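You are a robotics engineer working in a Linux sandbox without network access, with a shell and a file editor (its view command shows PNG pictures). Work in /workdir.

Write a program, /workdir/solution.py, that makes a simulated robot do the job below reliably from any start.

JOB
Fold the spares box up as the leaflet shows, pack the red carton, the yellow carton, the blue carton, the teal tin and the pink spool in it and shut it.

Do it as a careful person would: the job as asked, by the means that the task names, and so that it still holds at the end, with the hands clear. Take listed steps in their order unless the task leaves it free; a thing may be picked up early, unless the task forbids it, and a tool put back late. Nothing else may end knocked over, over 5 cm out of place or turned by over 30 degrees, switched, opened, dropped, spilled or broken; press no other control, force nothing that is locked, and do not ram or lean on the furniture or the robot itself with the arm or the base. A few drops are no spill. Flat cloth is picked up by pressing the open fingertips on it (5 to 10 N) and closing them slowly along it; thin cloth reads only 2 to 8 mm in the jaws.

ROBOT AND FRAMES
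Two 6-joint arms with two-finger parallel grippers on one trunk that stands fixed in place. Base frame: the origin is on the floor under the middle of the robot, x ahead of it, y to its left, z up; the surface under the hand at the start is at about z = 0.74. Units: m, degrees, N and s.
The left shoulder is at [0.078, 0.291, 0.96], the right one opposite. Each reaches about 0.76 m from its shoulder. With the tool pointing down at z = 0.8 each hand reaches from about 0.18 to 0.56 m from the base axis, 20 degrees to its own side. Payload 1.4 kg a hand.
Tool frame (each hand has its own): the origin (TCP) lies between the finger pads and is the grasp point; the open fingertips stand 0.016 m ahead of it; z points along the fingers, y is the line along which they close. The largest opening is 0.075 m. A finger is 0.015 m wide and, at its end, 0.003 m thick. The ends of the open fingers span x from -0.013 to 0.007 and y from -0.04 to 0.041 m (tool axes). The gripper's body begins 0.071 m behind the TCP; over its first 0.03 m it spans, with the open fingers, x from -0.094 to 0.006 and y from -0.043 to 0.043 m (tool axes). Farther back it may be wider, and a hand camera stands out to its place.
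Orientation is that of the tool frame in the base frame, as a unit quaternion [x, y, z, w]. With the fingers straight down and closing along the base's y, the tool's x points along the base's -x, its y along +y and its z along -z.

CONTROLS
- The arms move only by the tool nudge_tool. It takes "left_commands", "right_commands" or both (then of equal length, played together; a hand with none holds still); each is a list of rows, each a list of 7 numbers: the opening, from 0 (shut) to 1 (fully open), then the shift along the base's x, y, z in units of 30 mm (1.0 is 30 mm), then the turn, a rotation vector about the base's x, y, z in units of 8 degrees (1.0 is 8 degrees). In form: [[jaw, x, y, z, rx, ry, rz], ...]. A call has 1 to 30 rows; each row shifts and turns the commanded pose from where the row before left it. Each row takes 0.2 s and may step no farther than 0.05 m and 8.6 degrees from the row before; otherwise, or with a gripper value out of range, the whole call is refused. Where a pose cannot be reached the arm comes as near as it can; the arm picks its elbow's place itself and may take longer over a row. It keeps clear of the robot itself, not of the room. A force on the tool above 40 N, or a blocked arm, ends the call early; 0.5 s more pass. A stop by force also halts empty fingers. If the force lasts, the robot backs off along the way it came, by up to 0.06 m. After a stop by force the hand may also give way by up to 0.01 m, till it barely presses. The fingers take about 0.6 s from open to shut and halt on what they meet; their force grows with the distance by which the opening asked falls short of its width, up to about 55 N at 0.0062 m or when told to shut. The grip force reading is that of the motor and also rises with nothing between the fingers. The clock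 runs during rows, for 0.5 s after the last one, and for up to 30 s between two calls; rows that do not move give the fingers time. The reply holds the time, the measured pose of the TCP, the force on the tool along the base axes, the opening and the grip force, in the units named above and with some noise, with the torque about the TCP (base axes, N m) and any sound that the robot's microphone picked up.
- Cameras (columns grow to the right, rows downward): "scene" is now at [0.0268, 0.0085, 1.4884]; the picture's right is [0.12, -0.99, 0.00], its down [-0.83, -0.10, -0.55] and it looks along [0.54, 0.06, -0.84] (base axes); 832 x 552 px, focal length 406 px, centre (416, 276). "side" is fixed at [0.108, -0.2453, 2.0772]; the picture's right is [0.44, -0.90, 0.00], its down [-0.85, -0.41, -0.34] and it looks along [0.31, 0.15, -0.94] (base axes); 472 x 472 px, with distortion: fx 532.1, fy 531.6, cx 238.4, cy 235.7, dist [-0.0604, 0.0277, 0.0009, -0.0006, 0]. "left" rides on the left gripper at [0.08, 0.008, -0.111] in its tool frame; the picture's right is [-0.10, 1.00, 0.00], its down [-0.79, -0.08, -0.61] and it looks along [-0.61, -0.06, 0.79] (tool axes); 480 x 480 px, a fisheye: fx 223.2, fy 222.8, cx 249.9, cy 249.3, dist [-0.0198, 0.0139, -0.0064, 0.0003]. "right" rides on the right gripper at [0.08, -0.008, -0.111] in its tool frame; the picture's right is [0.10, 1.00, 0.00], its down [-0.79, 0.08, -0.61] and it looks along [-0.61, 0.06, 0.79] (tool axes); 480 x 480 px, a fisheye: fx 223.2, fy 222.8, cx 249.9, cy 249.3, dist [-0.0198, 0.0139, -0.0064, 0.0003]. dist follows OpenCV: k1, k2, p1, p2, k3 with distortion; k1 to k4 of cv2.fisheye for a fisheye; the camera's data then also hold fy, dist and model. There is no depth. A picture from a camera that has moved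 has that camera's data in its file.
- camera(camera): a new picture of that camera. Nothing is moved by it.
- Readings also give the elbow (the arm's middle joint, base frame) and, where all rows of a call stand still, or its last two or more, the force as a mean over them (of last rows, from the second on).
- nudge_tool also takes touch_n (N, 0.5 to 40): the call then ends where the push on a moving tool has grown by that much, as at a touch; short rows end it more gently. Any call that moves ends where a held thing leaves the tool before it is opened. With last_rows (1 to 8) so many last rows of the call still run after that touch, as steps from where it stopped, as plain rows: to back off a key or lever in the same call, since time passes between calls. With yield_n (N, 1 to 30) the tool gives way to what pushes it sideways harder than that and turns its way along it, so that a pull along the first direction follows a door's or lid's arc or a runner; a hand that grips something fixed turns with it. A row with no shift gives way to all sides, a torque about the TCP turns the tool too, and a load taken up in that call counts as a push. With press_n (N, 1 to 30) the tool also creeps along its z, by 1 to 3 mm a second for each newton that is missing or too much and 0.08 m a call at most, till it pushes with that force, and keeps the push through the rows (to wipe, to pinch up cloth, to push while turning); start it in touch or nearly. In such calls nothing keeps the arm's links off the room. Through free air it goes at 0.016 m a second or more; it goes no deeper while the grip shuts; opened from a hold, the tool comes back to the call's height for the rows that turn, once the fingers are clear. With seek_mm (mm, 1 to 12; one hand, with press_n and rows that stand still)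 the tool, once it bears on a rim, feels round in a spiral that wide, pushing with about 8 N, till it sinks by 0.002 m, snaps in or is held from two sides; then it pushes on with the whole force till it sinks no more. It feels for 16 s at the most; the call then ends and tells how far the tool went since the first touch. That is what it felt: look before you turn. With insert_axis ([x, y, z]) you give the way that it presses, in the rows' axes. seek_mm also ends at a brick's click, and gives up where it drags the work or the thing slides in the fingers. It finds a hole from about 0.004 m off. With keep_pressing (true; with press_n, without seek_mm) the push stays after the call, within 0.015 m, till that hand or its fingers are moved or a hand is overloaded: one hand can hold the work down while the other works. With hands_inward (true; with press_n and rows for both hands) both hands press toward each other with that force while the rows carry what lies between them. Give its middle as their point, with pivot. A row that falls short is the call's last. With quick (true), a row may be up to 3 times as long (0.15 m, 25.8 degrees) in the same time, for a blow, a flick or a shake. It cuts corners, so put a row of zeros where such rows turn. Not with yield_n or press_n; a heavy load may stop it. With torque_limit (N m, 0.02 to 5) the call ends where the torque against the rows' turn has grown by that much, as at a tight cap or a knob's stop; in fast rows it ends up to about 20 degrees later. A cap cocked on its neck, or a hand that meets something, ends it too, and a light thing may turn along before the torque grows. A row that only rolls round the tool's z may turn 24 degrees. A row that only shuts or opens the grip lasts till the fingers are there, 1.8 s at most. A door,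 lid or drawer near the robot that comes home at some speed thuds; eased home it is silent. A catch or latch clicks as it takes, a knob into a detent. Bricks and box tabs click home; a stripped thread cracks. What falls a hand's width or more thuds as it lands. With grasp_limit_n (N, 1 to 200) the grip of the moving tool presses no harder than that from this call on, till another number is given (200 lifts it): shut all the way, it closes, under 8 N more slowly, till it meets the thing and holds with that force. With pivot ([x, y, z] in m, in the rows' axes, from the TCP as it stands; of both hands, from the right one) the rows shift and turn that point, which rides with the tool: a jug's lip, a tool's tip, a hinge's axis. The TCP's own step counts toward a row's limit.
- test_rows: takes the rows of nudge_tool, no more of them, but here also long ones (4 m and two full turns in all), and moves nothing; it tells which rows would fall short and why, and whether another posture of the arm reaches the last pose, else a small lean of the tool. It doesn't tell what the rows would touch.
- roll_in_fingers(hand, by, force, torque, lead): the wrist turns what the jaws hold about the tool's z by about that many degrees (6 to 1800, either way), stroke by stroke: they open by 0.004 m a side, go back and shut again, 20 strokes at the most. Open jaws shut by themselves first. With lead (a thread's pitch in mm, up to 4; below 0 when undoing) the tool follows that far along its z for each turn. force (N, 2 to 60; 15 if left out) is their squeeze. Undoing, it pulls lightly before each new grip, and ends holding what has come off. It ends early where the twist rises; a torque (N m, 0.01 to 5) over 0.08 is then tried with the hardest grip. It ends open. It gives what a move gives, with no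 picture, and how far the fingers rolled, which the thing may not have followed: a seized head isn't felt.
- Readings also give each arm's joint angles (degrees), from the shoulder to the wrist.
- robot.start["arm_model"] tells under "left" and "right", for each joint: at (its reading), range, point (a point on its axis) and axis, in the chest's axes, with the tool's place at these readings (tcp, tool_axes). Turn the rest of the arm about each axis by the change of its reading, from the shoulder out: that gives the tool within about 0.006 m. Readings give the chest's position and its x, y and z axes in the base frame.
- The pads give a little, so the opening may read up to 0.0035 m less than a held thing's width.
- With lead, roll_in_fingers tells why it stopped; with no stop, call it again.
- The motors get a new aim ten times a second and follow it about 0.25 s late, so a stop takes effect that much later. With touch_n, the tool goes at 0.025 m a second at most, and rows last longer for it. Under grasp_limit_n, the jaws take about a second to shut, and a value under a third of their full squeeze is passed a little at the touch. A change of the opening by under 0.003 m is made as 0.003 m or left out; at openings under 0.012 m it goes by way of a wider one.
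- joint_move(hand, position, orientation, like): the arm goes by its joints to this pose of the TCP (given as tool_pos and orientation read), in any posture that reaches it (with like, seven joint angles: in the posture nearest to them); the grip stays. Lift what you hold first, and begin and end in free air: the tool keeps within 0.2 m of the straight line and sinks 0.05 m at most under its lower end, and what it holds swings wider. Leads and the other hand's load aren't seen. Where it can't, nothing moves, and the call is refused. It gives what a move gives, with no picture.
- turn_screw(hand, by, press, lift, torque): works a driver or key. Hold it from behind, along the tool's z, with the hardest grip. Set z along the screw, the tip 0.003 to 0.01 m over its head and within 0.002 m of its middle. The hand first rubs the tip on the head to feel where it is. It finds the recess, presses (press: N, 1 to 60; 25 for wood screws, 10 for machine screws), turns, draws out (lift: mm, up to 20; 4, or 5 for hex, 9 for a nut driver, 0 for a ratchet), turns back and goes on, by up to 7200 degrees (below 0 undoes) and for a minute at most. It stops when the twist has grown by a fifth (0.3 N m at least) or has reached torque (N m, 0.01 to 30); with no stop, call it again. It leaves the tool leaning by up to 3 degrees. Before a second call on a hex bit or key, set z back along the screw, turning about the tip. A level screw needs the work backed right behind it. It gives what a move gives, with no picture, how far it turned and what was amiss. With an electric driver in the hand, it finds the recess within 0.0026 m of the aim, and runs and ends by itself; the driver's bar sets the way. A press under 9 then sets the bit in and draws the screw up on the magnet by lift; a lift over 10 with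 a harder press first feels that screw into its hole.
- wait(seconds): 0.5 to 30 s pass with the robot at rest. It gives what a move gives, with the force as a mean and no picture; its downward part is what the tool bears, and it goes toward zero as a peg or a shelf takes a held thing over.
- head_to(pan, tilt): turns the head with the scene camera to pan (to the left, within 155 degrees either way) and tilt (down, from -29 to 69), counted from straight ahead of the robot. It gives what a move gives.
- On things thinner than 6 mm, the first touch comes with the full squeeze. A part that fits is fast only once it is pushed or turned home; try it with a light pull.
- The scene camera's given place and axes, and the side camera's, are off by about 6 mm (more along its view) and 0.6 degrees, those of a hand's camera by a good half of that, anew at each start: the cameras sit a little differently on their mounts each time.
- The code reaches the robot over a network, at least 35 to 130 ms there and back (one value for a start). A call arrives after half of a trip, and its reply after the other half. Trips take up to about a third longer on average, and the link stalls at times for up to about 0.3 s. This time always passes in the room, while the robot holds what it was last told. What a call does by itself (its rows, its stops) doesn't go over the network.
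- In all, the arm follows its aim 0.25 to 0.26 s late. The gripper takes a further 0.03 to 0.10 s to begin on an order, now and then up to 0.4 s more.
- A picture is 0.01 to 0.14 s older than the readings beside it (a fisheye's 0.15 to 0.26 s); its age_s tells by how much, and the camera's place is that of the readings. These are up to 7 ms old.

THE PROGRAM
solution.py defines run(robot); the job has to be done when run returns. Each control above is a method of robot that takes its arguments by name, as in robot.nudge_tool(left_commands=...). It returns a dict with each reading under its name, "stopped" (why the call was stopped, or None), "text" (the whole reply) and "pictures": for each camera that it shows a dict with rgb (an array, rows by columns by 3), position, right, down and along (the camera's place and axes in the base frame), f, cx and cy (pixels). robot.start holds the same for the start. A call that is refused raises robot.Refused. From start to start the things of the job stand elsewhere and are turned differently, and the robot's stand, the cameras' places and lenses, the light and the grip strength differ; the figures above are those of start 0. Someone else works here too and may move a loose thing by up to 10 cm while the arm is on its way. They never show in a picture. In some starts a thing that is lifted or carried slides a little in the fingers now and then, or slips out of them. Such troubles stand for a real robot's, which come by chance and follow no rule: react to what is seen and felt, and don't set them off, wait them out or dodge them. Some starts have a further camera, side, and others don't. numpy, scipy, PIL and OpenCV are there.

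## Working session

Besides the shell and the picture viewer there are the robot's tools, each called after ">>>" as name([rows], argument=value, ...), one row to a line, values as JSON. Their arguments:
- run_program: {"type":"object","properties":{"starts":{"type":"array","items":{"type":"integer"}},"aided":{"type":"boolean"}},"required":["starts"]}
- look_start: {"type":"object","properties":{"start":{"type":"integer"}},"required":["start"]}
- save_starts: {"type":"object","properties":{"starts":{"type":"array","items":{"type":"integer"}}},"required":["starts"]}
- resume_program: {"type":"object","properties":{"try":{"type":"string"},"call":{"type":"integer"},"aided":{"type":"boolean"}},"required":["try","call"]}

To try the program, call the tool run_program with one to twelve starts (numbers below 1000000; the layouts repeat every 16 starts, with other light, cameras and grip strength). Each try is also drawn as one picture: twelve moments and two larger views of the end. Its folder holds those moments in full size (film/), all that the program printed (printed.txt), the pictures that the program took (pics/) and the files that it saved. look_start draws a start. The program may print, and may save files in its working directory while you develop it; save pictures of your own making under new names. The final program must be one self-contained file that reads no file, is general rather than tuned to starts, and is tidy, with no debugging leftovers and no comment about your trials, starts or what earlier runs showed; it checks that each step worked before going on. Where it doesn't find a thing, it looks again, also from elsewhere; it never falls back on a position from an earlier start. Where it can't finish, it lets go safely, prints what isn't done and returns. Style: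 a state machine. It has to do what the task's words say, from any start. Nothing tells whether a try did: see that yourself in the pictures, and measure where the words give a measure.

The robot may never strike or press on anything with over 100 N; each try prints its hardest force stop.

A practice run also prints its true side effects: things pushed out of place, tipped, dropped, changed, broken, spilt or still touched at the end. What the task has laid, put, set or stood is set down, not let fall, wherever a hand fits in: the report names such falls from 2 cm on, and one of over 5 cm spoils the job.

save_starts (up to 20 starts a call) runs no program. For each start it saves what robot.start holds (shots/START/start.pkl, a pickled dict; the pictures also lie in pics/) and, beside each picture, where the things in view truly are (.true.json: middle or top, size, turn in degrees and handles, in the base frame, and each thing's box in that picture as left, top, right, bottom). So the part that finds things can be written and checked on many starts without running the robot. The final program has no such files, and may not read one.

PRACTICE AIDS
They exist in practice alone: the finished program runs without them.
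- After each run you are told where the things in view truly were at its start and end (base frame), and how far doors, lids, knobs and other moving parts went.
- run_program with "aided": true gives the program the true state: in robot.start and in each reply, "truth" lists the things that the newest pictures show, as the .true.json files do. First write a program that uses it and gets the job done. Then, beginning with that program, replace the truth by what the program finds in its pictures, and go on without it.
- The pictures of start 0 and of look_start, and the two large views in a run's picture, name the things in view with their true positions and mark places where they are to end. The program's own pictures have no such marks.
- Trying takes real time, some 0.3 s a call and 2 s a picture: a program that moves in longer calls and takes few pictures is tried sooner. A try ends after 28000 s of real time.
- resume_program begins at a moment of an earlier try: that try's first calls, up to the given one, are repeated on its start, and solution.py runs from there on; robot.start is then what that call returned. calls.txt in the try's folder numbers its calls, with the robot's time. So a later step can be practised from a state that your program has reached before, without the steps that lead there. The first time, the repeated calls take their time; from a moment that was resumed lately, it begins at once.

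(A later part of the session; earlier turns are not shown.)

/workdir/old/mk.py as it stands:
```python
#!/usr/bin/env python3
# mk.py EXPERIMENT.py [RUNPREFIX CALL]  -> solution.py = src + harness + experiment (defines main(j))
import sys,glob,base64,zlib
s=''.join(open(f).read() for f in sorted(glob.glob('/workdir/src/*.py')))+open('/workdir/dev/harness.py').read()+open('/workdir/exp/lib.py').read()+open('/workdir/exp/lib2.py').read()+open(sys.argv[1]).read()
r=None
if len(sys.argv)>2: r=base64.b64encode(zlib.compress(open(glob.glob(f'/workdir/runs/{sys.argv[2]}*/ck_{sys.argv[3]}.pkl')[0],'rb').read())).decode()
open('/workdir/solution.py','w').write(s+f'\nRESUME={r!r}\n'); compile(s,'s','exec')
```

```bash
cd /workdir && cat src/m_machine.py && cat src/h_plan.py
```

```text
# ---------------------------------------------------------------- the state machine

class State(Enum):
    """The states, the job's own in their order, each with its purpose and how many turns it may take."""
    SURVEY = "finding the flat box", 4
    CALIBRATE = "calibrating the arms", 7
    SIDES = "raising the sides", 12
    EARS = "folding the ears in", 18
    FRONT_WALL = "raising the front wall", 8
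    ROLL_OVER = "rolling the inner wall over", 6
    TABS = "locking the tabs", 7
    LID = "raising the lid", 5
    WINGS = "folding the wings", 12
    FLAP = "folding the flap", 8
    PACK = "packing the spares", 24
    SHUT = "shutting the lid", 7
    RECOVER = "getting the hands clear", 4
    DONE = "done", 0
    GIVEN_UP = "given up", 0

    def __init__(self, purpose, turns):
        self.purpose, self.turns = purpose, turns


class Job(Packer):
    """Each state checks whether its part is done and then hands on; else it makes one attempt and comes round again."""

    def __init__(self, robot):
        super().__init__(robot)
        self.stage, self.calibrated, self.turns, self.attempts = State.SURVEY, set(), Counter(), Counter()

    def run(self):
        handlers = {
            State.SURVEY: self.survey, State.CALIBRATE: self.calibrate_arms, State.SIDES: self.sides, State.EARS: self.ears,
            State.FRONT_WALL: self.front_wall, State.ROLL_OVER: self.inner_wall, State.TABS: self.tabs, State.LID: self.lid,
            State.WINGS: self.wings, State.FLAP: self.flap, State.PACK: self.pack, State.SHUT: self.shut, State.RECOVER: self.recover}
        state = self.stage
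        while state in handlers:
            self.turns[state] += 1
            if state not in (State.RECOVER, self.stage):
                self.rig.shortfalls = 0
            if state is not State.RECOVER:
                self.stage, self.turns[State.RECOVER] = state, 0
            try:
                state = handlers[state]() if self.turns[state] <= state.turns else State.GIVEN_UP
            except Trouble as trouble:
                print(f"Trouble while {state.purpose}: {trouble}")
                state = State.RECOVER
        if state is State.DONE:
            print("The box is folded, packed and shut.")
        else:
            self.give_up()

    def survey(self):
        self.rig.move({hand: [goal] for hand, goal in PARKED.items()}, 150, free=True)
        self.find_flat_box()
        self.find_spares()
        return State.CALIBRATE

    def calibrate_arms(self):
        hand = next((hand for hand in HANDS if hand not in self.calibrated), None)
        if hand is None:
            return State.SIDES
        self.attempts[hand] += 1
        before, agreed = self.box, self.calibrate(hand, self.attempts[hand])
        self.look()
        if agreed and self.moved_by(before) < 5:
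            self.calibrated.add(hand)
        else:
            self.arms[hand].errors *= 0
        return State.CALIBRATE

    def sides(self):
        order = ("near side", "far side") if self.box[0, 3] > 405 else ("far side", "near side")
        name = next((name for name in order if self.angles[name] < 85), None)
        if name is None:
            return State.EARS
        if self.angles[name] > 15 or self.start_side(name):
            self.sweep_side(name)
        return State.SIDES

    def ears(self):
        name = next((name for name in EARS if self.angles[name] < 81), None)
        if name is None:
            return State.FRONT_WALL
        self.fold_ear(name)
        return State.EARS

    def front_wall(self):
        if self.angles["front"] > 28:
            return State.ROLL_OVER
        if self.front_slope() > 10 or self.start_front():
            self.lift_front()
        return State.FRONT_WALL

    def inner_wall(self):
        if self.is_rolled():
            return State.TABS
        self.roll_over()
        return State.ROLL_OVER

    def is_rolled(self):
        return self.angles["front"] > 78 and self.angles["top"] + self.angles["inner"] > 150

    def tabs(self):
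        if self.is_rolled():
            self.press_tabs()
        if not self.is_rolled():
            return State.ROLL_OVER
        if self.rig.clicks >= 2:
            self.angles.update(LOCKED)
            return State.LID
        self.seat_tabs()
        return State.TABS

    def lid(self):
        if self.angles["back"] > 22 and self.elevation() > 28:
            return State.WINGS
        self.raise_lid()
        return State.LID

    def wings(self):
        name = next((name for name in WINGS if self.angles[name] < 87 - 4 * self.attempts[name]), None)
        if name is None:
            return State.FLAP
        try:
            self.fold_wing(name)
        except Cramped:
            if self.packed:
                raise
            return State.PACK  # with the spares out of the way there is more room
        self.attempts[name] = min(self.attempts[name] + (self.angles[name] > 72), 3)
        return State.WINGS

    def flap(self):
        if self.angles["flap"] > 65:
            return State.PACK
        self.fold_flap(141 + 5 * min(self.attempts["flap"], 3))
        self.attempts["flap"] += self.angles["flap"] > 50
        return State.FLAP

    def pack(self):
        self.find_spares()
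        for name in SPARES:
            if name not in self.spares:
                self.search_spare(name)
            if name in self.packed and not self.is_inside(name):
                self.packed.remove(name)
            if name not in self.packed:
                self.pack_spare(name)
                return State.PACK
        return State.SHUT if self.angles["flap"] > 65 else State.WINGS

    def shut(self):
        if self.is_tucked() and self.angles["back"] > 83 and self.elevation() > 173:
            self.find_spares()
            if not any(seen.match > 0.5 for seen in self.spares.values()):
                return State.DONE
            self.guesses = [{"back": 54, "lid": 48, "flap": flap} for flap in (74, 60)]
            raise Trouble("spares are still to be seen")
        self.shut_lid()
        return State.SHUT

    def recover(self):
        if self.box is not None:
            self.let_go()
            if len(self.calibrated) == len(HANDS):
                self.look_out(0, 170)
            self.review(*(hand for hand in HANDS if not self.is_parked(hand)), slack=12)
        return self.stage

    def let_go(self):
        """Frees both hands; after a failed attempt the other one goes first."""
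        if self.rig.carrying:
            self.put_back()
        for hand in HANDS if self.turns[State.RECOVER] % 2 == 0 else HANDS[::-1]:
            if not self.is_parked(hand):
                self.withdraw(hand)
                self.park(hand)

    def give_up(self):
        try:
            if self.box is not None:
                self.let_go()
        except Trouble as trouble:
            print(f"Trouble while {State.RECOVER.purpose}: {trouble}")
        states, first = list(State), State.WINGS if self.stage is State.PACK and self.angles["flap"] <= 65 else self.stage
        print("Not done:", ", ".join(state.purpose for state in states[states.index(first):states.index(State.RECOVER)]))


def run(robot):
    Job(robot).run()
# ---------------------------------------------------------------- choosing postures and routes

DECK_EDGE, DECK_TOP, SHOULDER_RADIUS, SHOULDER_TOP = 169.0, 875.0, 62.0, 1050.0
KEEP_OUT = 140.0  # the robot lets no arm be aimed nearer to its foot
RIMS = [np.vstack([np.linspace(a, b, 1 + int(np.linalg.norm(b - a) / 40), endpoint=False)
                   for a, b in zip(panel.outline, np.roll(panel.outline, -1, axis=0))]) for panel in PANELS.values()]


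def excess(value):
    return np.maximum(value, 0)


def body_gap(points, foot=90):
    """How far points are from the robot's deck, its shoulders and a radius about the feet of its arms."""
    x, y, z = np.moveaxis(points, -1, 0)
    radius = np.hypot(x - 60, np.abs(y) - 300)
    out = np.array([np.minimum(np.maximum(x - DECK_EDGE, np.abs(y) - 436), radius - foot), radius - SHOULDER_RADIUS])
    up = np.array([z - DECK_TOP, z - SHOULDER_TOP])
    return (np.hypot(excess(out), excess(up)) - np.sqrt(excess(-out) * excess(-up))).min(0)


def block_gap(points, blocks):
    """How far points are from the nearest of some blocks, each a frame with its least and greatest corner."""
    gap = np.full(points.shape[:-1], 999.0)
    for frame, least, greatest in blocks:
        local = apply(inverse(frame), points)
        out = np.maximum(least - local, local - greatest)
        gap = np.minimum(gap, np.sqrt((excess(out) ** 2).sum(-1)) + np.minimum(out.max(-1), 0))
    return gap


def arm_gap(left, right):
    return (np.linalg.norm(left[:, :, None] - right[:, None], axis=-1) - RADII - RADII[:, None]).min((1, 2))


def descend(residuals, x):
    """Damped Gauss-Newton steps toward the least sum of squares."""
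    misfit = residuals(x)
    for _ in range(25):
        slopes = np.array([(residuals(x + step) - misfit) / 0.01 for step in 0.01 * np.eye(len(x))])
        tries = [x] + [x - share * np.linalg.solve(slopes @ slopes.T + damping * np.eye(len(x)), slopes @ misfit)
                       for damping, share in ((0.1, 1), (1, 0.5), (10, 1), (10, 0.25), (200, 1), (200, 0.1), (4000, 1))]
        before = misfit @ misfit
        x, misfit = min(((each, residuals(each)) for each in tries), key=lambda pair: pair[1] @ pair[1])
        if misfit @ misfit > 0.99 * before - 0.03:
            break
    return x


class Plan:
    def __init__(self, values, box, cost, fault):
        self.values, self.box, self.cost, self.fault = values, box, cost, fault


class Planner(Watch):
    """Chooses how the hands stand for a step, where the box should lie for it, and ways through the air."""

    def __init__(self, robot):
        super().__init__(robot)
        self.packed = []

    def raised_panels(self, moving=()):
        frames = panel_frames(self.angles)
        return [(frames[name], vec(*panel.corners.min(0), 0), vec(*panel.corners.max(0), CARD)) for name, panel in PANELS.items()
                if name not in family(moving) and apply(frames[name], panel.outline)[:, 2].max() > 12]

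    def spare_blocks(self, but):
        return [(seen.frame, -vec(*seen.size[:2] / 2, 99), seen.size * (0.5, 0.5, 1))
                for name, seen in self.spares.items() if name not in but]

    def hand_faults(self, paths, box, panels, spares):
        """By how much the hands' goals come too near the joints' limits, the robot, the table and what is on it."""
        faults, balls, caution = {}, [], 7 * min(self.rig.shortfalls, 4)
        for hand in filter(paths.get, HANDS):
            arm, goals = self.arms[hand], [goal.moved(box) for goal in paths[hand]]
            joints, aims = arm.postures(goals)
            openings = [goal.opening for goal in goals]
            true, aimed = arm.balls(joints, openings, arm.errors), arm.balls(aims, openings, 0 * arm.errors)
            balls.append((true, aimed))
            over = arm.joints_for(goals[0].but(Z * excess(TABLE_Z + 75 - goals[0].place[2])).tool)
            gap = np.min([block_gap(apply(inverse(box), true), panels), block_gap(true, spares), self.table.gap(true)], axis=0) - RADII
            faults.update({
                (hand, "over"): excess([6 - room(over)]),
                (hand, "joints"): excess(9 - np.minimum(room(joints), room(aims) + 4)),
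                (hand, "nod"): 1.5 * excess(joints[:, 3] + arm.errors[3] + 6 - NOD_STOP),
                (hand, "body"): 0.5 * excess(np.maximum(12 - body_gap(true), 15 + caution - body_gap(aimed, KEEP_OUT)) + RADII).max(1),
                (hand, "table"): 0.5 * excess(TABLE_Z + 18 - (true[..., 2] - RADII)[:, :-10].min(1)),
                (hand, "things"): 0.5 * excess(np.maximum(14 - gap[:, :-10].min(1), 5 - gap[:, -10:].min(1)))})
        for kind, (left, right) in enumerate(zip(*balls)) if len(balls) == 2 else ():
            faults["arms", kind] = 0.25 * excess(32 + caution - arm_gap(left, right))
        faults["edge"] = 0.5 * excess(self.table.edge + 18 - apply(box, paths.get("on table", [(0, 0, 0)]))[:, 0])
        return faults

    def box_faults(self, way, rim, rising, margin):
        """By how much the box, at the end of a way or on it, comes too near the robot, the table's ends and other things."""
        points, (x, y, _) = apply(way, rim), apply(way[-1], [(0, 60, 0), (0, -90, 0), (0, 0, 0)]).T
        gaps = vec(x.min() - self.table.edge - 78, self.table.left - 90 - y.max(), y[2] - self.table.right)
        around = np.min([np.where(rising, body_gap(points), 99), self.table.gap(points),
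                         block_gap(points, self.spare_blocks(self.packed)) - 12], axis=0).min(1)
        return 0.8 * excess(np.r_[margin - gaps, margin - around[-1], -around[:-1]])

    def choose(self, make, values, options=((),), moving=(), freedom=(), also_at=(), hint=None):
        """The best plan for make(*option, *values), which gives the hands' goals in the box frame.

        Each value is given as (usual, leeway), and so are the box's x, y and yaw in freedom if it may be moved.
        The search begins at the hint, an earlier plan, if there is one.
        """
        home, count = self.box, len(values)
        usual, leeway = np.array([*values, *freedom], float).T
        panels, frames = self.raised_panels(moving), panel_frames(self.angles)
        spares = self.spare_blocks([*moving, *self.packed] if freedom or also_at else moving)
        rim = np.vstack([apply(frames[name], points) for name, points in zip(NAMES, RIMS)])
        rising = (rim[:, 2] > 12) | np.repeat([name in family(moving) for name in NAMES], [len(points) for points in RIMS])

        def residuals(x, option):
            chosen = usual + leeway * x
            self.box = slid(pose(position=Z * TABLE_Z), *chosen[count:]) if freedom else home
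            paths = make(*option, *chosen[:count])
            faults = [fault for box in (self.box, *also_at) for fault in self.hand_faults(paths, box, panels, spares).values()]
            if not also_at:
                faults.append(self.box_faults(slide(home, self.box, 4 if freedom else 1), rim, rising, 10 * bool(freedom)))
            return np.concatenate([x, x ** 3 / 4, [paths.get("toll", 0)], *faults])

        def size(start):
            return np.linalg.norm(residuals(*start))
        random, plans = np.random.default_rng(0), []
        spread = np.r_[np.full(count, 0.6), np.full(len(freedom), 0.9)]
        draws = [0 * spread, *random.normal(0, spread, (70 if freedom else 12, len(spread)))]
        ranked = sorted((sorted(((x, option) for x in draws), key=size) for option in options), key=lambda starts: size(starts[0]))
        starts = [starts[rank] for rank in range(8) for starts in ranked[:6]][:16 if freedom else 8]
        if hint:
            starts.insert(0, ((hint.values[-count:] - usual) / leeway, hint.values[:-count]))
        for x, option in starts:
            x = descend(lambda x: residuals(x, option), x)
            misfit = residuals(x, option)
            plans.append(Plan((*option, *(usual + leeway * x)[:count]), self.box, misfit @ misfit / 2, misfit[2 * len(x) + 1:].max()))
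            if min(plan.cost for plan in plans) < 0.6 * len(plans):
                break
        self.box = home
        return min(plans, key=lambda plan: plan.cost)

    def leeway(self, hand, joints, opening):
        """By how much postures of an arm are clear enough for a flight."""
        arm, mate, openings = self.arms[hand], self.arms[other(hand)], np.full(len(joints), opening)
        balls, panels = arm.balls(joints, openings, arm.errors), self.raised_panels()
        gaps = [body_gap(arm.balls(joints, openings, 0 * arm.errors), KEEP_OUT) - 15, self.table.gap(balls) - 14,
                block_gap(apply(inverse(self.box), balls), panels) - 14, balls[..., 2] - TABLE_Z - (66 if panels else 40)]
        return np.min([(np.min(gaps, axis=0) - RADII).min(1), 3 * (room(joints) - 3),
                       arm_gap(balls, mate.balls(mate.joints[None], [mate.width], mate.errors)) - 30,
                       arm_gap(arm.balls(joints, openings, 0 * arm.errors), mate.balls(mate.aim[None], [mate.width], 0 * mate.errors)) - 30],
                      axis=0)

    def above(self, hand, goal):
        """The lowest place straight over a goal from which the hand can fly."""
        goals = [goal.slack(Z * lift) for lift in range(0, 130, 6)]
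        joints = self.arms[hand].postures([each.moved(self.box) for each in goals])[0]
        return goals[(np.minimum(self.leeway(hand, joints, goal.opening), 5) - np.arange(len(goals))).argmax()]

    def route(self, hand, goal):
        """Goals in the base frame by way of which an arm's joints get clear to a goal."""
        arm, random = self.arms[hand], np.random.default_rng(0)
        straight, opening = np.linspace(arm.aim, arm.posture(goal), 4), max(goal.opening, arm.width)
        ends = np.minimum(self.leeway(hand, straight[[0, -1]], opening) - 3, 0)
        needed = np.minimum(np.interp(np.arange(36), (2, 14), (ends[0], 0)), np.interp(np.arange(36), (21, 33), (0, ends[1])))
        best, shortfall = straight, np.full(36, np.inf)
        for attempt in range(250):
            way = best + random.normal(0, random.uniform(2, 18), (4, 6)) * vec(0, 1, 1, 0)[:, None] * (attempt > 0)
            joints = np.vstack([np.linspace(a, b, 12) for a, b in zip(way, way[1:])])
            short = excess(needed - self.leeway(hand, joints, opening))
            if short @ short < shortfall @ shortfall:
                best, shortfall = way, short
            if shortfall.max() < 2:
                break
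        if shortfall.max() > 16:
            raise Trouble(f"no free way for the {hand} hand")
        tools = arm.true_tool(best[1:3], arm.errors)
        return [Goal(apply(tool, TIP), tool[:3, :3], goal.opening) for tool in tools] + [goal]
```

```bash
cd /workdir && cat src/f_rig.py src/g_watch.py && cat dev/harness.py && cat dev/sweeps.py
```

```text
# ---------------------------------------------------------------- the robot

HANDS = ("left", "right")
FULL_GRIP = 200


class Trouble(Exception):
    """A step went wrong."""


class Cramped(Trouble):
    """There is no room for a step."""


def other(hand):
    return HANDS[hand == "left"]


def stance(yaw=0.0, pitch=0.0, roll=0.0):
    """Tool axes: straight down with the camera behind, turned by roll, tips swung ahead by pitch, all turned by yaw."""
    return turn(Z * yaw) @ turn(-Y * pitch) @ turn(Z * roll) @ np.diag([-1.0, 1.0, -1.0])


def upright(yaw, lean):
    """Tool axes: straight down and turned by yaw, then the body leant toward u and v by so many degrees."""
    return turn(np.cross(Z, (*lean[:2], 0))) @ stance(yaw)


def jaw(sign, width):
    """The end of one finger's inner face in the tool frame."""
    return TIP + Y * sign * width / 2


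class Rig:
    """Moves the hands to true poses and takes pictures."""

    def __init__(self, robot):
        self.robot = robot
        self.arms = {hand: Arm(hand, robot.start) for hand in HANDS}
        self.head = 1000 * np.asarray(robot.start["pictures"]["scene"]["position"])
        self.clicks = self.shortfalls = 0
        self.carrying = False

    def call(self, control, **arguments):
        try:
            reply = getattr(self.robot, control)(**arguments)
        except self.robot.Refused as refusal:
            raise Trouble(f"refused: {refusal}") from None
        if "left_tool_pos" in reply:
            for arm in self.arms.values():
                arm.read(reply)
        self.clicks += sum(line.count("click") for line in reply.get("text", "").splitlines() if line.startswith("heard"))
        return reply

    def picture(self, camera):
        picture = Picture(self.call("camera", camera=camera)["pictures"][camera])
        if camera in HANDS:
            arm = self.arms[camera]
            arm.joints = arm.solve(picture.pose @ inverse(arm.nominal_mount))
        return picture

    def face(self, place):
        """Turns the head toward a place."""
        sight = np.asarray(place) - self.head
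        tilt = atan(-sight[2], np.hypot(*sight[:2]))
        self.call("head_to", pan=float(bearing(sight)), tilt=float(min(tilt, 68)))

    def move(self, paths, speed=120.0, rest=0, free=False, **options):
        """Takes each hand through its goals, at a speed in mm/s: in straight lines or, in free air, by its joints."""
        arms = {hand: self.arms[hand] for hand in paths}
        tracks = {hand: [(arm.aim - arm.lead, arm.goal)] for hand, arm in arms.items()}
        for ends in zip(*paths.values()):
            legs, count = {}, 1
            for (hand, arm), end in zip(arms.items(), ends):
                (aim, start), end_aim = tracks[hand][-1], arm.posture(end)
                if room(end_aim) < -3:
                    raise Trouble(f"the {hand} hand can't reach its place")
                way = max(np.linalg.norm(apply(arm.chain(end_aim)[0] - arm.chain(aim)[0], TIP)),
                          abs(end.opening - start.opening) / 2, (np.abs(end_aim - aim) * (6, 6, 6, 3.5, 3.5, 3.5)).max(),
                          4.5 * np.linalg.norm(rotvec(end.axes @ start.axes.T)))
                legs[hand], count = (aim, start, end_aim, end), max(count, int(np.ceil(way / (0.2 * speed))))
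            for hand, (aim, start, end_aim, end) in legs.items():
                for share in np.arange(1, count + 1) / count:
                    goal = start.toward(end, share)
                    tracks[hand].append((aim + (end_aim - aim) * share if free else arms[hand].posture(goal), goal))
        self.play({hand: self.ahead(arms[hand], track + track[-1:] * rest) for hand, track in tracks.items()}, options)
        for arm in arms.values() if free else ():
            arm.aim = arm.aim + 0.3 * np.clip(arm.joints + arm.lead - arm.aim, -2, 2)

    @staticmethod
    def ahead(arm, track):
        """A track with each joint's aim ahead by as much as friction holds it back."""
        result = [(arm.aim, arm.goal)]
        for (before, _), (joints, goal) in zip(track, track[1:]):
            arm.lead = np.clip(arm.lead + joints - before, -LAG, LAG)
            result.append((np.clip(joints + arm.lead, *LIMITS), goal))
        return result

    def rows(self, hand, track):
        poses = self.arms[hand].chain(np.array([joints for joints, _ in track]))[0]
        return np.array([[np.clip(goal.opening / OPEN, 0, 1), *(b[:3, 3] - a[:3, 3]) / 30, *rotvec(b @ inverse(a)) / 8]
                         for a, b, (_, goal) in zip(poses, poses[1:], track[1:])])

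    def play(self, tracks, options):
        """Sends tracks of joint aims as rows, and takes them up again after a harmless stop."""
        stops = 0
        while len(next(iter(tracks.values()))) > 1:
            rows = {hand: self.rows(hand, track[:31]) for hand, track in tracks.items()}
            steps = np.vstack(list(rows.values()))
            if np.linalg.norm(steps[:, 1:4], axis=1).max() > 1.6 or np.linalg.norm(steps[:, 4:], axis=1).max() > 1.06:
                tracks = {hand: track[:1] + [step for a, b in zip(track, track[1:]) for step in (((a[0] + b[0]) / 2, b[1]), b)]
                          for hand, track in tracks.items()}
                continue
            reply = self.call("nudge_tool", **{f"{hand}_commands": rows[hand].tolist() for hand in rows}, **options)
            stop, done = reply["stopped"], len(steps) // len(rows)
            done = min(done, int(re.search(r"row (\d+)|$", stop or "")[1] or done))
            resting = {hand: (arm.aim, arm.goal) for hand, arm in self.arms.items() if hand not in tracks}
            for hand, arm in self.arms.items():
                if hand in tracks:
                    arm.aim, arm.goal = tracks[hand][done]
                if stop or f"{hand} hand out of reach" in reply["text"]:
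                    arm.aim_here(arm.goal.opening)
            if "out of reach" in reply["text"]:
                self.shortfalls += 1
                raise Trouble("a hand fell short of its way")
            if stop:
                stops += 1
                if stops > 3 or not self.is_harmless(stop, resting):
                    raise Trouble(stop)
                self.press_again(resting)
            tracks = {hand: [(self.arms[hand].aim, self.arms[hand].goal)] + track[done + (not stop):] for hand, track in tracks.items()}

    def is_harmless(self, stop, resting):
        """Whether a stop only tells that a card's edge has left the fingers, or of a jolt to a hand that holds the card down."""
        if "left the tool" in stop:
            return not self.carrying
        return any(f"({hand} hand)" in stop and goal.force[2] < -10 for hand, (_, goal) in resting.items())

    def press_again(self, resting):
        """Gives a resting hand back the push that a stop has taken from it."""
        for hand, (aim, goal) in resting.items():
            if goal.force.any():
                self.play({hand: [(joints, goal) for joints in np.linspace(self.arms[hand].aim, aim, 9)]}, {})


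# ---------------------------------------------------------------- keeping track of the box

PARKED = {"left": Goal((290, 450, 930), stance(30, 15), OPEN), "right": Goal((230, -570, 950), stance(-55, 20), OPEN)}


def family(names):
    """Some panels with all that hang on them."""
    result = set(names)
    for name, panel in PANELS.items():
        if panel.parent in result:
            result.add(name)
    return result


def slid(box, u, v, yaw):
    return box @ pose(turn(Z * yaw), (u, v, 0))


def slide(start, end, count):
    """Evenly spaced poses of the box on its way over the table, the last of them the end."""
    motion = inverse(start) @ end
    return np.array([slid(start, *motion[:2, 3] * share, bearing(motion[:3, 0]) * share) for share in np.arange(1, count + 1) / count])


class Watch:
    """What is known of the box and the spares, and the looks that keep it true."""

    def __init__(self, robot):
        self.rig = Rig(robot)
        self.arms = self.rig.arms
        self.box = self.table = None
        self.angles = dict.fromkeys(NAMES[1:], 0.0)
        self.spares = {}
        self.head_error = np.eye(4)

    def view(self, camera):
        picture = self.rig.picture(camera)
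        return picture, self.arms[camera].camera if camera in HANDS else picture.pose @ self.head_error

    def find_flat_box(self):
        """Finds the flat blank, and from its known size the error in the scene camera's pose."""
        for x, y in ((430, -150), (350, -350), (450, 150), (600, -150)):
            self.rig.face((x, y, TABLE_Z))
            picture = self.rig.picture("scene")
            box = find_blank(picture)
            fit = Fit([picture], lambda x: ([inverse(slid(box, *x[:3])) @ picture.pose @ pose(turn(x[3:6]), x[6:])], {}),
                      [8, 8, 1.5, 0.4, 0.4, 0.4, 3, 3, 6], passes=((30, 1.0), (12, 0.4), (5, 0), (4, 0)))
            if fit.share > 0.7 and fit.matched > 70:
                self.box, self.head_error = slid(box, *fit.x[:3]), pose(turn(fit.x[3:6]), fit.x[6:])
                self.table = Table(picture, picture.pose @ self.head_error, self.box)
                return
        raise Trouble("the flat box is nowhere to be seen")

    def find_spares(self):
        view = self.view("scene")
        sightings = {name: find_spare(name, *view, apply(self.box, (0, 130, 0)), 420) for name in SPARES}
        self.spares = {name: sighting for name, sighting in sightings.items() if sighting}

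    def fit(self, views, box, angles, slack, loose, **more):
        """Fits the box's place (within about slack) and the loose angles (within about their values) to some views."""
        def model(x):
            drift = x[-9:] if slack else np.zeros(9)
            cameras = [about(apply(camera, 140 * Z), drift[3:6], drift[6:]) @ camera if picture.fisheye else camera
                       for picture, camera in views]
            return ([inverse(slid(box, *drift[:3])) @ camera for camera in cameras],
                    {**angles, **{name: angles[name] + change for name, change in zip(loose, x)}})
        spread = list(loose.values()) + [slack, slack, slack / 3.5, 0.4, 0.4, 1, 1, 1, 1] * bool(slack)
        fit = Fit([picture for picture, _ in views], model, spread, **more)
        fit.box = slid(box, *fit.x[-9:-6]) if slack else box
        return fit

    def look(self, hand_views=(), guesses=({},), slack=5, held=False):
        """Measures the box's place and the creases named in the guesses, of which the first is the likeliest.

        A box that is held can't have gone far, and the arms may hide it.
        """
        views = [self.view("scene"), *hand_views]
        angles, doubted = {**self.angles, **guesses[0]}, dict.fromkeys(guesses[0], 5)
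        loose = {**{name: 2 for name, angle in angles.items() if abs(angle) > 3}, **doubted}
        fit = self.fit(views, self.box, angles, slack, loose)
        if fit.share < 0.72 and not held:
            wide = max((self.fit(views[:1], slid(self.box, *offset), angles, 25, {})
                        for offset in product((0, -60, 60), (0, -60, 60), (0, -18, 18))), key=lambda each: each.merit)
            wide = self.fit(views, wide.box, angles, 4, loose)
            fit = wide if wide.merit > fit.merit + 5 else fit
        if len(guesses) > 1:
            views = [(picture, fit.box @ camera) for (picture, _), camera in zip(views, fit.cameras)]
            rivals = [self.fit(views, fit.box, {**fit.angles, **guess}, max(slack - 5, 0), doubted, passes=((20, 1.0), (4, 0)))
                      for guess in guesses]
            best = max(rivals, key=lambda each: each.merit + (each is rivals[0]))
            fit = self.fit(views, best.box, best.angles, 2, loose, passes=((8, 0.4), (4, 0)))
        if fit.share > 0.6 and fit.matched > 25:
            self.box = fit.box
            self.angles.update({name: fit.angles[name] for name in doubted})
        elif not held:
            raise Trouble("the box doesn't look as it should")



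# ================= development harness
import pickle, base64, zlib, traceback, sys, time
np.set_printoptions(precision=1,suppress=True,linewidth=200)
LOG=open('log.txt','w')
def log(*a): print(*a,file=LOG,flush=True)
TN={'right side':'near side','left side':'far side','right front ear':'near front ear','left front ear':'far front ear','right back ear':'near back ear','left back ear':'far back ear','front wall':'front','wall top':'top','inner wall':'inner','back wall':'back','lid':'lid','right lid wing':'near wing','left lid wing':'far wing','lid flap':'flap'}
AB={'near side':'Sn','far side':'Sf','near front ear':'FEn','far front ear':'FEf','near back ear':'BEn','far back ear':'BEf','front':'FW','top':'WT','inner':'IW','back':'BW','lid':'L','near wing':'Wn','far wing':'Wf','flap':'Fl'}
SPLIT=()
class DEV:
    n=0; T={}; cur={}; job=None; t=0; looks=[]; npic=0; said={}; seen=Counter(); calls=[]
class Halt(BaseException): pass
def I(v): return '['+' '.join(x if isinstance(x,str) else '%d'%round(float(x)) for x in v)+']'
def tangles(T=None): return {TN[k[11:]]:t['now'] for k,t in (DEV.T if T is None else T).items() if 'now' in t}
def tbox():
    b=DEV.T['spares box']; return pose(turn(Z*(b['yaw']+180)),1000*np.array(b['centre'])-Z*1.5)
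def truth(all=False):
    if 'spares box' not in DEV.T: return ''
    d={AB[n]:'%.0f'%a for n,a in tangles().items()}; b=DEV.T['spares box']
    d['box']=I([*tbox()[:2,3],wrap(b['yaw']+180)])+(' tilt%d'%b['tilt'] if b['tilt'] else '')
    s=' '.join(f'{k}={v}' for k,v in d.items() if v not in('0','-0') and (all or DEV.said.get(k)!=v)); DEV.said=d; return s
def infer(c):
    b=c.get('spares box') or DEV.T.get('spares box'); p='spares box '
    if not b or b['tilt']>1: return
    B=inverse(pose(turn(Z*(b['yaw']+180)),1000*np.array(b['centre'])))
    obs=[(apply(B,1000*np.array(c[p+n][k]))[1:],L) for n,k,L in (('lid flap','pivot',172),('lid','centre',86),('left lid wing','centre',89),('right lid wing','centre',89)) if p+n in c and ('wing' not in n or abs(c[p+n]['now'])<2)]
    if not obs or (p+'lid' in c and p+'back wall' in c): return
    def f(x): return np.r_[np.concatenate([o-vec(-91.5-49.5*cos(x[0])-L*cos(x.sum()),49.5*sin(x[0])+L*sin(x.sum())) for o,L in obs]),[10*(v-c[p+n]['now']) for v,n in zip(x,('back wall','lid')) if p+n in c]]
    for v,n in zip(least_squares(f,[50,40]).x,('back wall','lid')):
        if obs[0][0][1]>30: c.setdefault(p+n,dict(now=v,guess=True))
def patch(cls):
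    def deco(f):
        old=getattr(cls,f.__name__); setattr(cls,f.__name__,lambda self,*a,**k:f(self,lambda *b,**c:old(self,*b,**c),*a,**k))
    return deco
@patch(Rig)
def call(self,old,control,**kw):
    DEV.n+=1; r=old(control,**kw); DEV.t=r.get('time_s',DEV.t)
    if 'truth' in r: DEV.cur={t['name']:t for t in r['truth']}; infer(DEV.cur); DEV.T.update(DEV.cur)
    if control=='camera': DEV.npic+=1
    else:
        ex=[l[:170] for l in r['text'].split('\n') if l and not l.startswith(('time_s','left_','right_','chest','head','left joints','right joints','stops so'))]
        if ex: log('!',DEV.n,ex)
        DEV.calls.append((DEV.n,control,kw,{k:v for k,v in r.items() if k not in('pictures','truth')}))
    return r
@patch(Rig)
def picture(self,old,camera):
    p=old(camera); p.index=DEV.npic-1; return p
@patch(Hands)
def go(self,old,hand,*goals,**k):
    f=sys._getframe(2)
    if f'{f.f_code.co_name}+{f.f_lineno-f.f_code.co_firstlineno}' in SPLIT or f.f_code.co_name in SPLIT:
        for g in goals[:-1]:
            old(hand,g,**{**k,'rest':0}); a=self.arms[hand]; log('     .',hand[0].upper()+I(g.place),'off'+I(self.off(hand,g)),'F'+I(a.force@self.box[:3,:3]),'w%.1f'%a.width,truth())
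        goals=goals[-1:]
    try: old(hand,*goals,**k)
    finally:
        a=self.arms[hand]; log('   ',DEV.n,f'{f.f_code.co_name}+{f.f_lineno-f.f_code.co_firstlineno}',hand[0].upper()+I(goals[-1].place),'off'+I(self.off(hand,goals[-1])),'F'+I(a.force@self.box[:3,:3]),'w%.1f g%.0f'%(a.width,a.grip),truth())
@patch(Hands)
def go_both(self,old,l,r,**k):
    f=sys._getframe(2)
    try: old(l,r,**k)
    finally: log('   ',DEV.n,f'{f.f_code.co_name}+{f.f_lineno-f.f_code.co_firstlineno}',*(h[0].upper()+I(g.place)+'off'+I(self.off(h,g))+'F'+I(self.arms[h].force@self.box[:3,:3]) for h,g in zip(HANDS,(l,r))),truth())
@patch(Watch)
def fit(self,old,views,*a,**k):
    DEV.fit=old(views,*a,**k); DEV.fits+=1
    if DEV.fits==1: DEV.views=[(p.index,c) for p,c in views]
    return DEV.fit
@patch(Watch)
def look(self,old,hand_views=(),guesses=({},),slack=5,held=False):
    before,ang,t=self.box,dict(self.angles),time.process_time(); DEV.fits=0; DEV.fit=None
    try: old(hand_views,guesses,slack,held)
    finally:
        if DEV.fit:
            ta=tangles(); d=inverse(before)@self.box; e=''
            if DEV.T: e=inverse(tbox())@self.box; e='err'+I([*(self.box-tbox())[:2,3],bearing(e[:3,0])])
            DEV.looks.append(dict(n=DEV.n,views=DEV.views,box=before,angles=ang,guesses=list(guesses),slack=slack,T=dict(DEV.T),cur=tangles(DEV.cur),after=self.box))
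            log('#' if len(guesses)>1 else '   ',DEV.n,'look',len(DEV.looks)-1,DEV.fit.matched,'%.2f'%DEV.fit.share,'d'+I([*d[:2,3],bearing(d[:3,0])]),e,' '.join('%s %.0f(%.0f)'%(AB[n],self.angles[n],ta.get(n,np.nan)) for n in guesses[0]),'%.0fs'%(time.process_time()-t))
@patch(Planner)
def hand_faults(self,old,*a):
    DEV.faults=old(*a); return DEV.faults
_Plan=Plan
class Plan(_Plan):
    def __init__(self,*a):
        super().__init__(*a); self.faults={''.join(map(str,k))[:1]+str(k[1]) if isinstance(k,tuple) else k:round(float(v.max())) for k,v in DEV.faults.items() if v.max()>1.5}
@patch(Planner)
def choose(self,old,make,*a,**k):
    t=time.process_time(); p=old(make,*a,**k); free=len(a)>3
    line=' '.join(map(str,(make.__qualname__.split('.')[-3 if '.' in make.__qualname__ else 0],*(a[2][:1] if len(a)>2 else ()),'%.1f/%.0f'%(p.cost,p.fault),I(p.values),'at',I([*p.box[:2,3],bearing(p.box[:3,0])]),p.faults or '')))
    if not free: DEV.plan=line
    log('    plan','free'*free,line,'%.0fs'%(time.process_time()-t)); return p
@patch(Hands)
def arrange(self,old,*a,**k):
    n=DEV.n
    try: return old(*a,**k)
    finally: log('=',DEV.plan,'moved'*(DEV.n>n))
@patch(Hands)
def calibrate(self,old,hand,seed):
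    ok=old(hand,seed); log('#',DEV.n,'cal',hand,ok,DEV.cal,self.arms[hand].errors); return ok
@patch(Arm)
def calibrate(self,old,views,marks):
    r=old(views,marks); DEV.cal=len(views),round(r,2); return r
_find_spare=find_spare
def find_spare(name,picture,*a):
    s=_find_spare(name,picture,*a); j=DEV.job; t=DEV.T.get(name); e=''
    if s and t:
        l=inverse(j.box)@s.frame; e='err'+I([*(l[:3,3]-apply(inverse(tbox()),1000*np.array(t['centre'])))[:2],0 if SPARES[name].round else wrap(bearing(l[:3,0])-t['yaw']+bearing(tbox()[:3,0]),180)])
    log('    spare',picture.index,'hand'*picture.fisheye,name,s and (I(apply(inverse(j.box),s.frame[:3,3])[:2])+' %.2f h%d'%(s.match,s.size[2])),e); return s
def plain(o):
    if isinstance(o,State): return ('#state',o.name)
    if isinstance(o,(Goal,Arm,Table,Sighting)): return ('#obj',type(o).__name__,plain(vars(o)))
    if type(o) is dict: return {k:plain(v) for k,v in o.items()}
    if isinstance(o,np.ndarray) and o.size>9999: return ('#big',np.int16(o[::2,::2]*8))
    return o
def unplain(o):
    if isinstance(o,tuple) and o and isinstance(o[0],str):
        if o[0]=='#state': return State[o[1]]
        if o[0]=='#big': return ndimage.map_coordinates(o[1]/8,np.indices(Table.SIZE)/2,order=1,mode='nearest')
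        if o[0]=='#obj': x=object.__new__(globals()[o[1]]); vars(x).update(unplain(o[2])); return x
    if type(o) is dict: return {k:unplain(v) for k,v in o.items()}
    return o
def checkpoint(j):
    pickle.dump(dict(n=DEV.n,t=DEV.t,T=DEV.T,job=plain({k:v for k,v in vars(j).items() if k not in('rig','turns')}),rig={k:v for k,v in vars(j.rig).items() if k not in('robot','arms')}),open(f'ck_{DEV.n}.pkl','wb'))
def restore(s,robot):
    j=object.__new__(Job); vars(j).update(unplain(s['job'])); j.rig=object.__new__(Rig); vars(j.rig).update(s['rig'],shortfalls=0,robot=robot,arms=j.arms); DEV.n=s['n']; DEV.T=s['T']; DEV.job=j; j.turns=Counter(); return j
def wrap_state(name):
    old=getattr(Job,name)
    def new(self):
        if name!='recover' and DEV.n!=getattr(DEV,'ck',-1): checkpoint(self); DEV.ck=DEV.n
        log('@',DEV.n,name,'t=%.0f'%DEV.t)
        DEV.seen[name]+=1
        if any(x in(name,f'{name}:{DEV.seen[name]}') for x in (STOP or '').split(',')): raise Halt
        try: return old(self)
        except Trouble as e:
            log('# TROUBLE',e,'<'.join(f.name for f in traceback.extract_tb(e.__traceback__)[:1:-1] if f.name!='<lambda>')); raise
    setattr(Job,name,new)
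for name in 'survey calibrate_arms sides ears front_wall inner_wall tabs lid wings flap pack shut recover'.split(): wrap_state(name)
def run(robot):
    def unlike(s): return sum(np.abs(np.subtract(t['centre'],s['T'][t['name']].get('centre',t['centre']))).sum() for t in robot.start['truth'] if t['name'] in s['T'] and 'centre' in t) if 'truth' in robot.start else abs(s.get('t',0)-robot.start.get('time_s',0))
    j=DEV.job=restore(min(pickle.loads(zlib.decompress(base64.b64decode(RESUME))),key=unlike),robot) if RESUME else Job(robot)
    try: j.run()
    except Halt: pass
    except Exception as e: log('# CRASH',' < '.join(f'{f.name}:{f.lineno}' for f in traceback.extract_tb(e.__traceback__)[:0:-1]),repr(e))
    log('# END',DEV.n,'t=%.0f'%DEV.t,'cpu %.0f'%time.process_time(),j.stage.name,truth(True))
    pickle.dump(DEV.looks,open('looks.pkl','wb')); pickle.dump(DEV.calls,open('calls.pkl','wb'))
import sys,glob,re
for r in sys.argv[1:]:
  for d in sorted(glob.glob('/workdir/runs/%03d_*'%int(r))):
    cur=None; S={}
    for l in open(d+'/log.txt'):
        S.update(re.findall(r'(S[nf])=(-?\d+)',l))
        if l.startswith('= sweep_side'): n='S'+l.split()[2][0]; cur=[d[-10:].split('start')[1],n,re.search(r'\[.*\] at \[.*?\]',l)[0],'rest',S.get(n)]
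        elif cur and 'heave+7' in l: cur+=[re.search(r'off\[.*?\]',l)[0],S.get(n)]
        elif cur and 'heave+14' in l: cur+=[re.search(r'[RL]\[.*?\] off\[.*?\]',l)[0],S.get(n)]
        elif cur and 'heave+15' in l: cur+=[S.get(n)]
        elif cur and l.startswith('#'): print(*cur,'->',S.get(n)); cur=None
```

```bash
cd /workdir && python3 dev/sweeps.py 71 77 && ./sm 77 && cat mk.py sm lg
```

```text
11 Sn [right -1 3 15 -11 10 5 -70 32] at [446 -161 2] rest 9 off[-1 0 -1] 9 R[-149 13 5] off[1 -1 1] 8 30 -> 92
11 Sf [right 1 5 4 16 20 28 -89 44] at [448 -165 2] rest 9 off[-1 0 4] 5 R[149 -15 8] off[-48 3 -1] 6 6 -> 6
11 Sf [right 1 7 12 5 -35 1 -75 21] at [400 -159 1] rest 12 off[0 1 0] 12 R[148 -13 4] off[-4 0 1] 14 36 -> 90
13 Sn [right 1 12 17 -17 15 16 -62 44] at [452 -195 -12] rest 7 off[-1 0 0] 7 R[-148 22 4] off[4 0 2] 8 28 -> 89
13 Sf [right 1 2 8 18 23 21 -75 38] at [456 -200 -12] rest 6 off[1 1 2] 6 R[150 -18 7] off[-2 8 3] 12 42 -> 86
2 Sn [right -1 0 15 -16 6 2 -70 35] at [494 -94 5] rest 6 off[-1 0 1] 6 R[-149 10 4] off[3 -1 2] 7 26 -> 92
2 Sf [right 1 6 10 16 22 24 -87 40] at [402 -155 3] rest 7 off[-1 -1 0] 7 R[150 -14 3] off[-4 2 0] 8 34 -> 87
3 Sf [right 1 -4 14 6 -8 2 -36 28] at [397 -147 -14] rest 9 off[0 0 1] 9 R[149 -24 5] off[-6 0 1] 12 33 -> 89
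3 Sn [right 1 13 21 -17 6 24 -76 31] at [397 -147 -14] rest 10 off[0 1 0] 10 R[-147 23 5] off[4 -1 2] 12 30 -> 90
0 Sn [right -1 -1 16 -17 1 22 -38 35] at [517 -134 -2] rest 10 off[0 0 0] 10 R[-148 9 4] off[3 0 2] 11 33 -> 92
0 Sf [right 1 4 5 18 1 28 0 29] at [424 -176 -1] rest 6 off[1 0 -1] 6 R[150 -16 5] off[-6 1 -1] 7 32 -> 86
13 Sn [left -1 6 14 22 13 -22 -92 41] at [452 -195 -12] rest 8 off[-1 -2 1] 8 L[-149 -4 5] off[5 1 2] 8 34 -> 94
13 Sf [right 1 1 9 15 -37 8 -57 30] at [451 -194 -12] rest 7 off[-1 1 0] 7 R[150 -19 6] off[-3 8 0] 10 39 -> 87
2 Sn [right -1 0 15 -16 6 3 -70 35] at [492 -94 5] rest 7 off[-1 0 0] 7 R[-149 10 4] off[3 -1 2] 7 29 -> 92
2 Sf [right 1 2 9 13 -39 0 -57 30] at [401 -156 2] rest 7 off[1 0 0] 7 R[150 -18 3] off[-5 1 -1] 7 30 -> 88
3 Sf [right 1 -3 14 7 -8 1 -37 28] at [398 -147 -14] rest 10 off[0 1 1] 10 R[149 -23 6] off[-6 0 1] 11 36 -> 88
3 Sn [right 1 2 18 -19 6 33 -74 28] at [397 -147 -14] rest 11 off[0 -1 0] 11 R[-148 12 5] off[4 -3 1] 11 30 -> 89
5 Sn [right -1 19 13 -11 -15 24 -62 43] at [440 -282 -6] rest 9 off[0 0 0] 9 R[-149 29 4] off[2 0 2] 9 27 -> 90
5 Sn [right -1 16 14 -5 -9 28 -58 44] at [440 -283 -6] rest 90 -> 90
5 Sf [right 1 27 5 12 17 30 -88 44] at [434 -279 -5] rest None off[1 -1 2] None R[150 7 9] off[-56 4 -1] None None -> None
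5 Sf [right 1 29 5 10 3 36 -93 44] at [432 -284 -5] rest 8 off[1 0 4] 3 R[149 9 9] off[-62 4 -1] 6 6 -> 6
5 Sf [right 1 9 6 16 23 23 -86 43] at [425 -286 -4] rest 8 off[-1 2 5] 2 R[150 -11 10] off[-53 6 -1] 6 6 -> 6
5 Sf [right 1 10 14 -8 -32 -3 -76 33] at [369 -255 -4] rest 10 off[1 0 1] 10 R[149 -10 5] off[-3 2 2] 14 43 -> 88
7 Sf [right 1 2 14 4 -8 9 -51 31] at [332 -206 -13] rest 7 off[-1 1 1] 7 R[149 -18 3] off[-6 1 0] 7 32 -> 88
7 Sn [right -1 25 6 -14 -24 28 -68 42] at [399 -356 11] rest 10 off[1 0 1] 10 R[-150 35 4] off[3 -1 1] 11 36 -> 88
0:  Sn10 Sn93 Sf-0 ~ Sf89 BEf84,Sf86 ~ BEn89,Sn88 ~ FEf82,Sf85 ~ FEn81,Sn87 IW11 FW36,IW15 ~ !348['stopped in row 13 (right hand): the force on the tool passed its lim !355click FW89,WT74(79),IW105(100) FW89,WT73(89),IW103(90) BW5,L22 BW4,L22 BW4,L22 BW5,L22 BW5,L23 END 457 t=1107 cpu 117 LID
13:  Sn7 Sn94 Sf7 Sf88 BEf89,Sf87 ~ BEn89,Sn89 ~ !227 <<a hand fell short of its way play<move<go<go<rise<..<go<go<rise<park<review<fold_ear>> FEf83,Sf89 ~ FEn82,Sn88 IW7(13) FW35,IW21(14) FW88,WT75,IW103 !349click FW90,WT77,IW103(98) ~ BW32,L8 ~ Wf86,BW30,L8 ~ Wn56,BW31,L7 ~ Wn88,BW32,L7 Fl74,BW22,L10 R Y ~B T P BW91,L62 BW54,L48,Fl82(59) BW54(66),L48(59) <<the box doesn't look as it should look<look<swing_..uld look<look<swing_lid<shut_lid>> BW66(53),L37(51),Fl73(59) BW106(67),L19(59) <<the wings don't go into the box swing_lid<shut_lid.. into the box swing_lid<shut_lid>> BW65(52),L38(51),Fl72(59) BW95(67),L30(59) <<the wings don't go into the box swing_lid<shut_lid.. into the box swing_lid<shut_lid>> BW67(52),L35(51),Fl70(59) BW106(67),L18(59) <<the wings don't go into the box swing_lid<shut_lid.. into the box swing_lid<shut_lid>> BW87(54),L91(48),Fl88(59) END 711 t=1653 cpu 201 SHUT
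2:  Sn8 Sn91 Sf0 ~ Sf90 ~ BEf90(84),Sf89 ~ BEn92(86),Sn88 ~ !249 FEf81,Sf88 FEn21,Sn88 FEn87,Sn89 IW11 ~ FW30(36),IW29(14) ~ FW88,WT76,IW104 !395click FW90,WT75(89),IW99(90) BW1,L19 BW1,L20 BW1,L21 BW0,L22 BW0,L22 END 485 t=1182 cpu 136 LID
3:  Sf8 Sf90 Sn10 Sn90 BEf88,Sf89 BEn21,Sn89 BEn91(86),Sn87 FEf20,Sf87 FEf80,Sf89 FEf87,Sf88 FEn33,Sn87 ~ FEn82,Sn90 IW9(0) ~ FW37,IW13 !402click FW89,WT76,IW104 FW90,WT89,IW93 ~ BW34,L7 ~ Wf85,BW30,L7 ~ !502 <<a hand fell short of its way play<move<go<go<bend<..y play<move<go<go<bend<fold_wing>> Wn-2,BW33,L7 !523 <<a hand fell short of its way play<move<go<go<bend<..y play<move<go<go<bend<fold_wing>> Wn-1,BW33,L7 !544 <<a hand fell short of its way play<move<go<go<bend<..y play<move<go<go<bend<fold_wing>> Wn-2,BW33,L6 !565 <<a hand fell short of its way play<move<go<go<bend<..y play<move<go<go<bend<fold_wing>> Wn-2,BW32,L7 !586 <<a hand fell short of its way play<move<go<go<bend<..y play<move<go<go<bend<fold_wing>> Wn-1,BW34,L6 !607 <<a hand fell short of its way play<move<go<go<bend<..y play<move<go<go<bend<fold_wing>> Wn-3,BW34,L6 !628 <<a hand fell short of its way play<move<go<go<bend<..y play<move<go<go<bend<fold_wing>> Wn-4,BW34,L6 !649 <<a hand fell short of its way play<move<go<go<bend<..y play<move<go<go<bend<fold_wing>> Wn-3,BW33,L7 !670 <<a hand fell short of its way play<move<go<go<bend<..y play<move<go<go<bend<fold_wing>> Wn-4,BW32,L7 !691 <<a hand fell short of its way play<move<go<go<bend<..y play<move<go<go<bend<fold_wing>> Wn-4,BW32,L8 !712 <<a hand fell short of its way play<move<go<go<bend<..y play<move<go<go<bend<fold_wing>> Wn-4,BW33,L7 END 722 t=1729 cpu 306 WINGS
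5:  Sn9 Sn82(90) !109 <<stopped in row 14 (left hand): the arm was blocked..go<go<hold_down<heave<sweep_side>> Sn91 Sf6(0) Sf1 Sf11 Sf13(6) Sf6 Sf7 Sf6 ~ Sf91 ~ BEf83,Sf89 ~ BEn94(85),Sn88 ~ FEf79,Sf87 FEf89(82),Sf88 ~ FEn81,Sn87 FEn85,Sn87 IW7(12) FW37,IW17 ~ !556click FW88,WT75,IW104 FW91,WT83(88),IW95 BW33,L6 ~ Wf78(85),BW31,L6 Wf96(91),BW32,L5 ~ !670 <<a hand fell short of its way play<move<go<go<bend<..y play<move<go<go<bend<fold_wing>> Wn1,BW34,L5 !691 <<a hand fell short of its way play<move<go<go<bend<..y play<move<go<go<bend<fold_wing>> Wn1,BW32,L6 !712 <<a hand fell short of its way play<move<go<go<bend<..y play<move<go<go<bend<fold_wing>> Wn62(1),BW34,L5 ~ <<the right hand hasn't closed on the card close_on_..ard close_on_card<bend<fold_wing>> Wn1,BW32,L6 !764 <<a hand fell short of its way play<move<go<go<bend<..y play<move<go<go<bend<fold_wing>> Wn64(1),BW32,L7 <<the right hand hasn't closed on the card close_on_..ard close_on_card<bend<fold_wing>> Wn2,BW31,L6 !803 <<a hand fell short of its way play<move<go<go<bend<..y play<move<go<go<bend<fold_wing>> !822 <<a hand fell short of its way play<move<go<go<bend<..y play<move<go<go<bend<fold_wing>> !841 <<a hand fell short of its way play<move<go<go<bend<..y play<move<go<go<bend<fold_wing>> !862 <<a hand fell short of its way play<move<go<go<bend<..y play<move<go<go<bend<fold_wing>> Wn64(1),BW33,L5 END 872 t=2160 cpu 345 WINGS
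7:  Sf7 Sf91 Sn1 ~ Sn90 BEf10,Sf88 BEf89,Sf87 BEn91(86),Sn87 ~ FEf26,Sf87 FEf93(85),Sf89 ~ FEn81,Sn89 FEn83(88),Sn86 IW9 FW37,IW17 ~ !405click FW89,WT74(79),IW106(100) FW89,WT79(90),IW106(89) BW2,L23 BW2,L24 BW3,L24 BW2,L25 BW2,L25 END 508 t=1234 cpu 137 LID
#!/usr/bin/env python3
# mk.py final | mk.py [stop=HANDLER[:N]] [split=FUNC[+LINE],..] [RUN:START:CALL ...]  -> solution.py
import sys,glob,base64,zlib,pickle
a=sys.argv[1:]
s=''.join(open(f).read() for f in sorted(glob.glob('/workdir/src/*.py')))
if a!=['final']:
    stop=a.pop(0)[5:] if a and a[0].startswith('stop=') else None
    split=a.pop(0)[6:].split(',') if a and a[0].startswith('split=') else ()
    cks=[pickle.load(open('/workdir/runs/%03d_start%d/ck_%d.pkl'%tuple(map(int,x.split(':'))),'rb')) for x in a]
    r=base64.b64encode(zlib.compress(pickle.dumps(cks))).decode() if a else None
    s+=open('/workdir/dev/harness.py').read()+f'\nSTOP={stop!r}\nRESUME={r!r}\nSPLIT={split!r}\n'
open('/workdir/solution.py','w').write(s); compile(s,'s','exec')
#!/usr/bin/env python3
# sm RUN: one line per start with each attempt's outcome (estimate(truth) only where they differ)
import sys,glob,re
for d in sorted(glob.glob('/workdir/runs/%03d_*'%int(sys.argv[1]))):
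    if sys.argv[2:] and d.split('start')[1] not in sys.argv[2:]: continue
    out=[]
    for l in open(d+'/log.txt'):
        w=l.split()
        if l.startswith('#') and w[2:3]==['look']:
            a=re.findall(r'(\w+) (-?\d+)\((\S+)\)',l); out.append(','.join(n+e+(f'({t})' if t!='nan' and abs(int(e)-int(t))>4 else '') for n,e,t in a[:1 if a[0][0][0]=='S' else 3]))
        elif 'TROUBLE' in l or 'CRASH' in l: out.append('<<'+l[10:].strip()[:50]+'..'+l.strip()[-32:]+'>>')
        elif l.startswith('!') and 'left the tool' not in l: out.append('!'+w[1]+('click' if 'click' in l else l[l.index('['):][:70] if 'heard' in l or 'force' in l else ''))
        elif l.startswith('=') and (m:=re.search(r'([\d.]+)/(\d+)',l)):
            out.append('~'*('moved' in l)+(w[2][0].upper() if 'pack' in w[1] else '')+(f'{{{w[1]} f{m[2]}}}' if int(m[2])>3 else ''))
        elif 'END' in l: out.append(' '.join(w[1:7]))
    print(d.split('start')[1]+':',re.sub(' +',' ',' '.join(out)))
#!/bin/bash
# lg RUN [N]: condensed logs
for d in /workdir/runs/$(printf %03d $1)_*; do echo == $(basename $d); grep -v "^    plan \|rise+\|hold_down+3\|take_wall\|settle\|^    [0-9]* look\|^    spare" $d/log.txt | sed 's/ (the readings are from after the stop)//;s/; the commanded pose is now the measured one//' | cut -c1-${3:-150} | head -${2:-60}; done
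```

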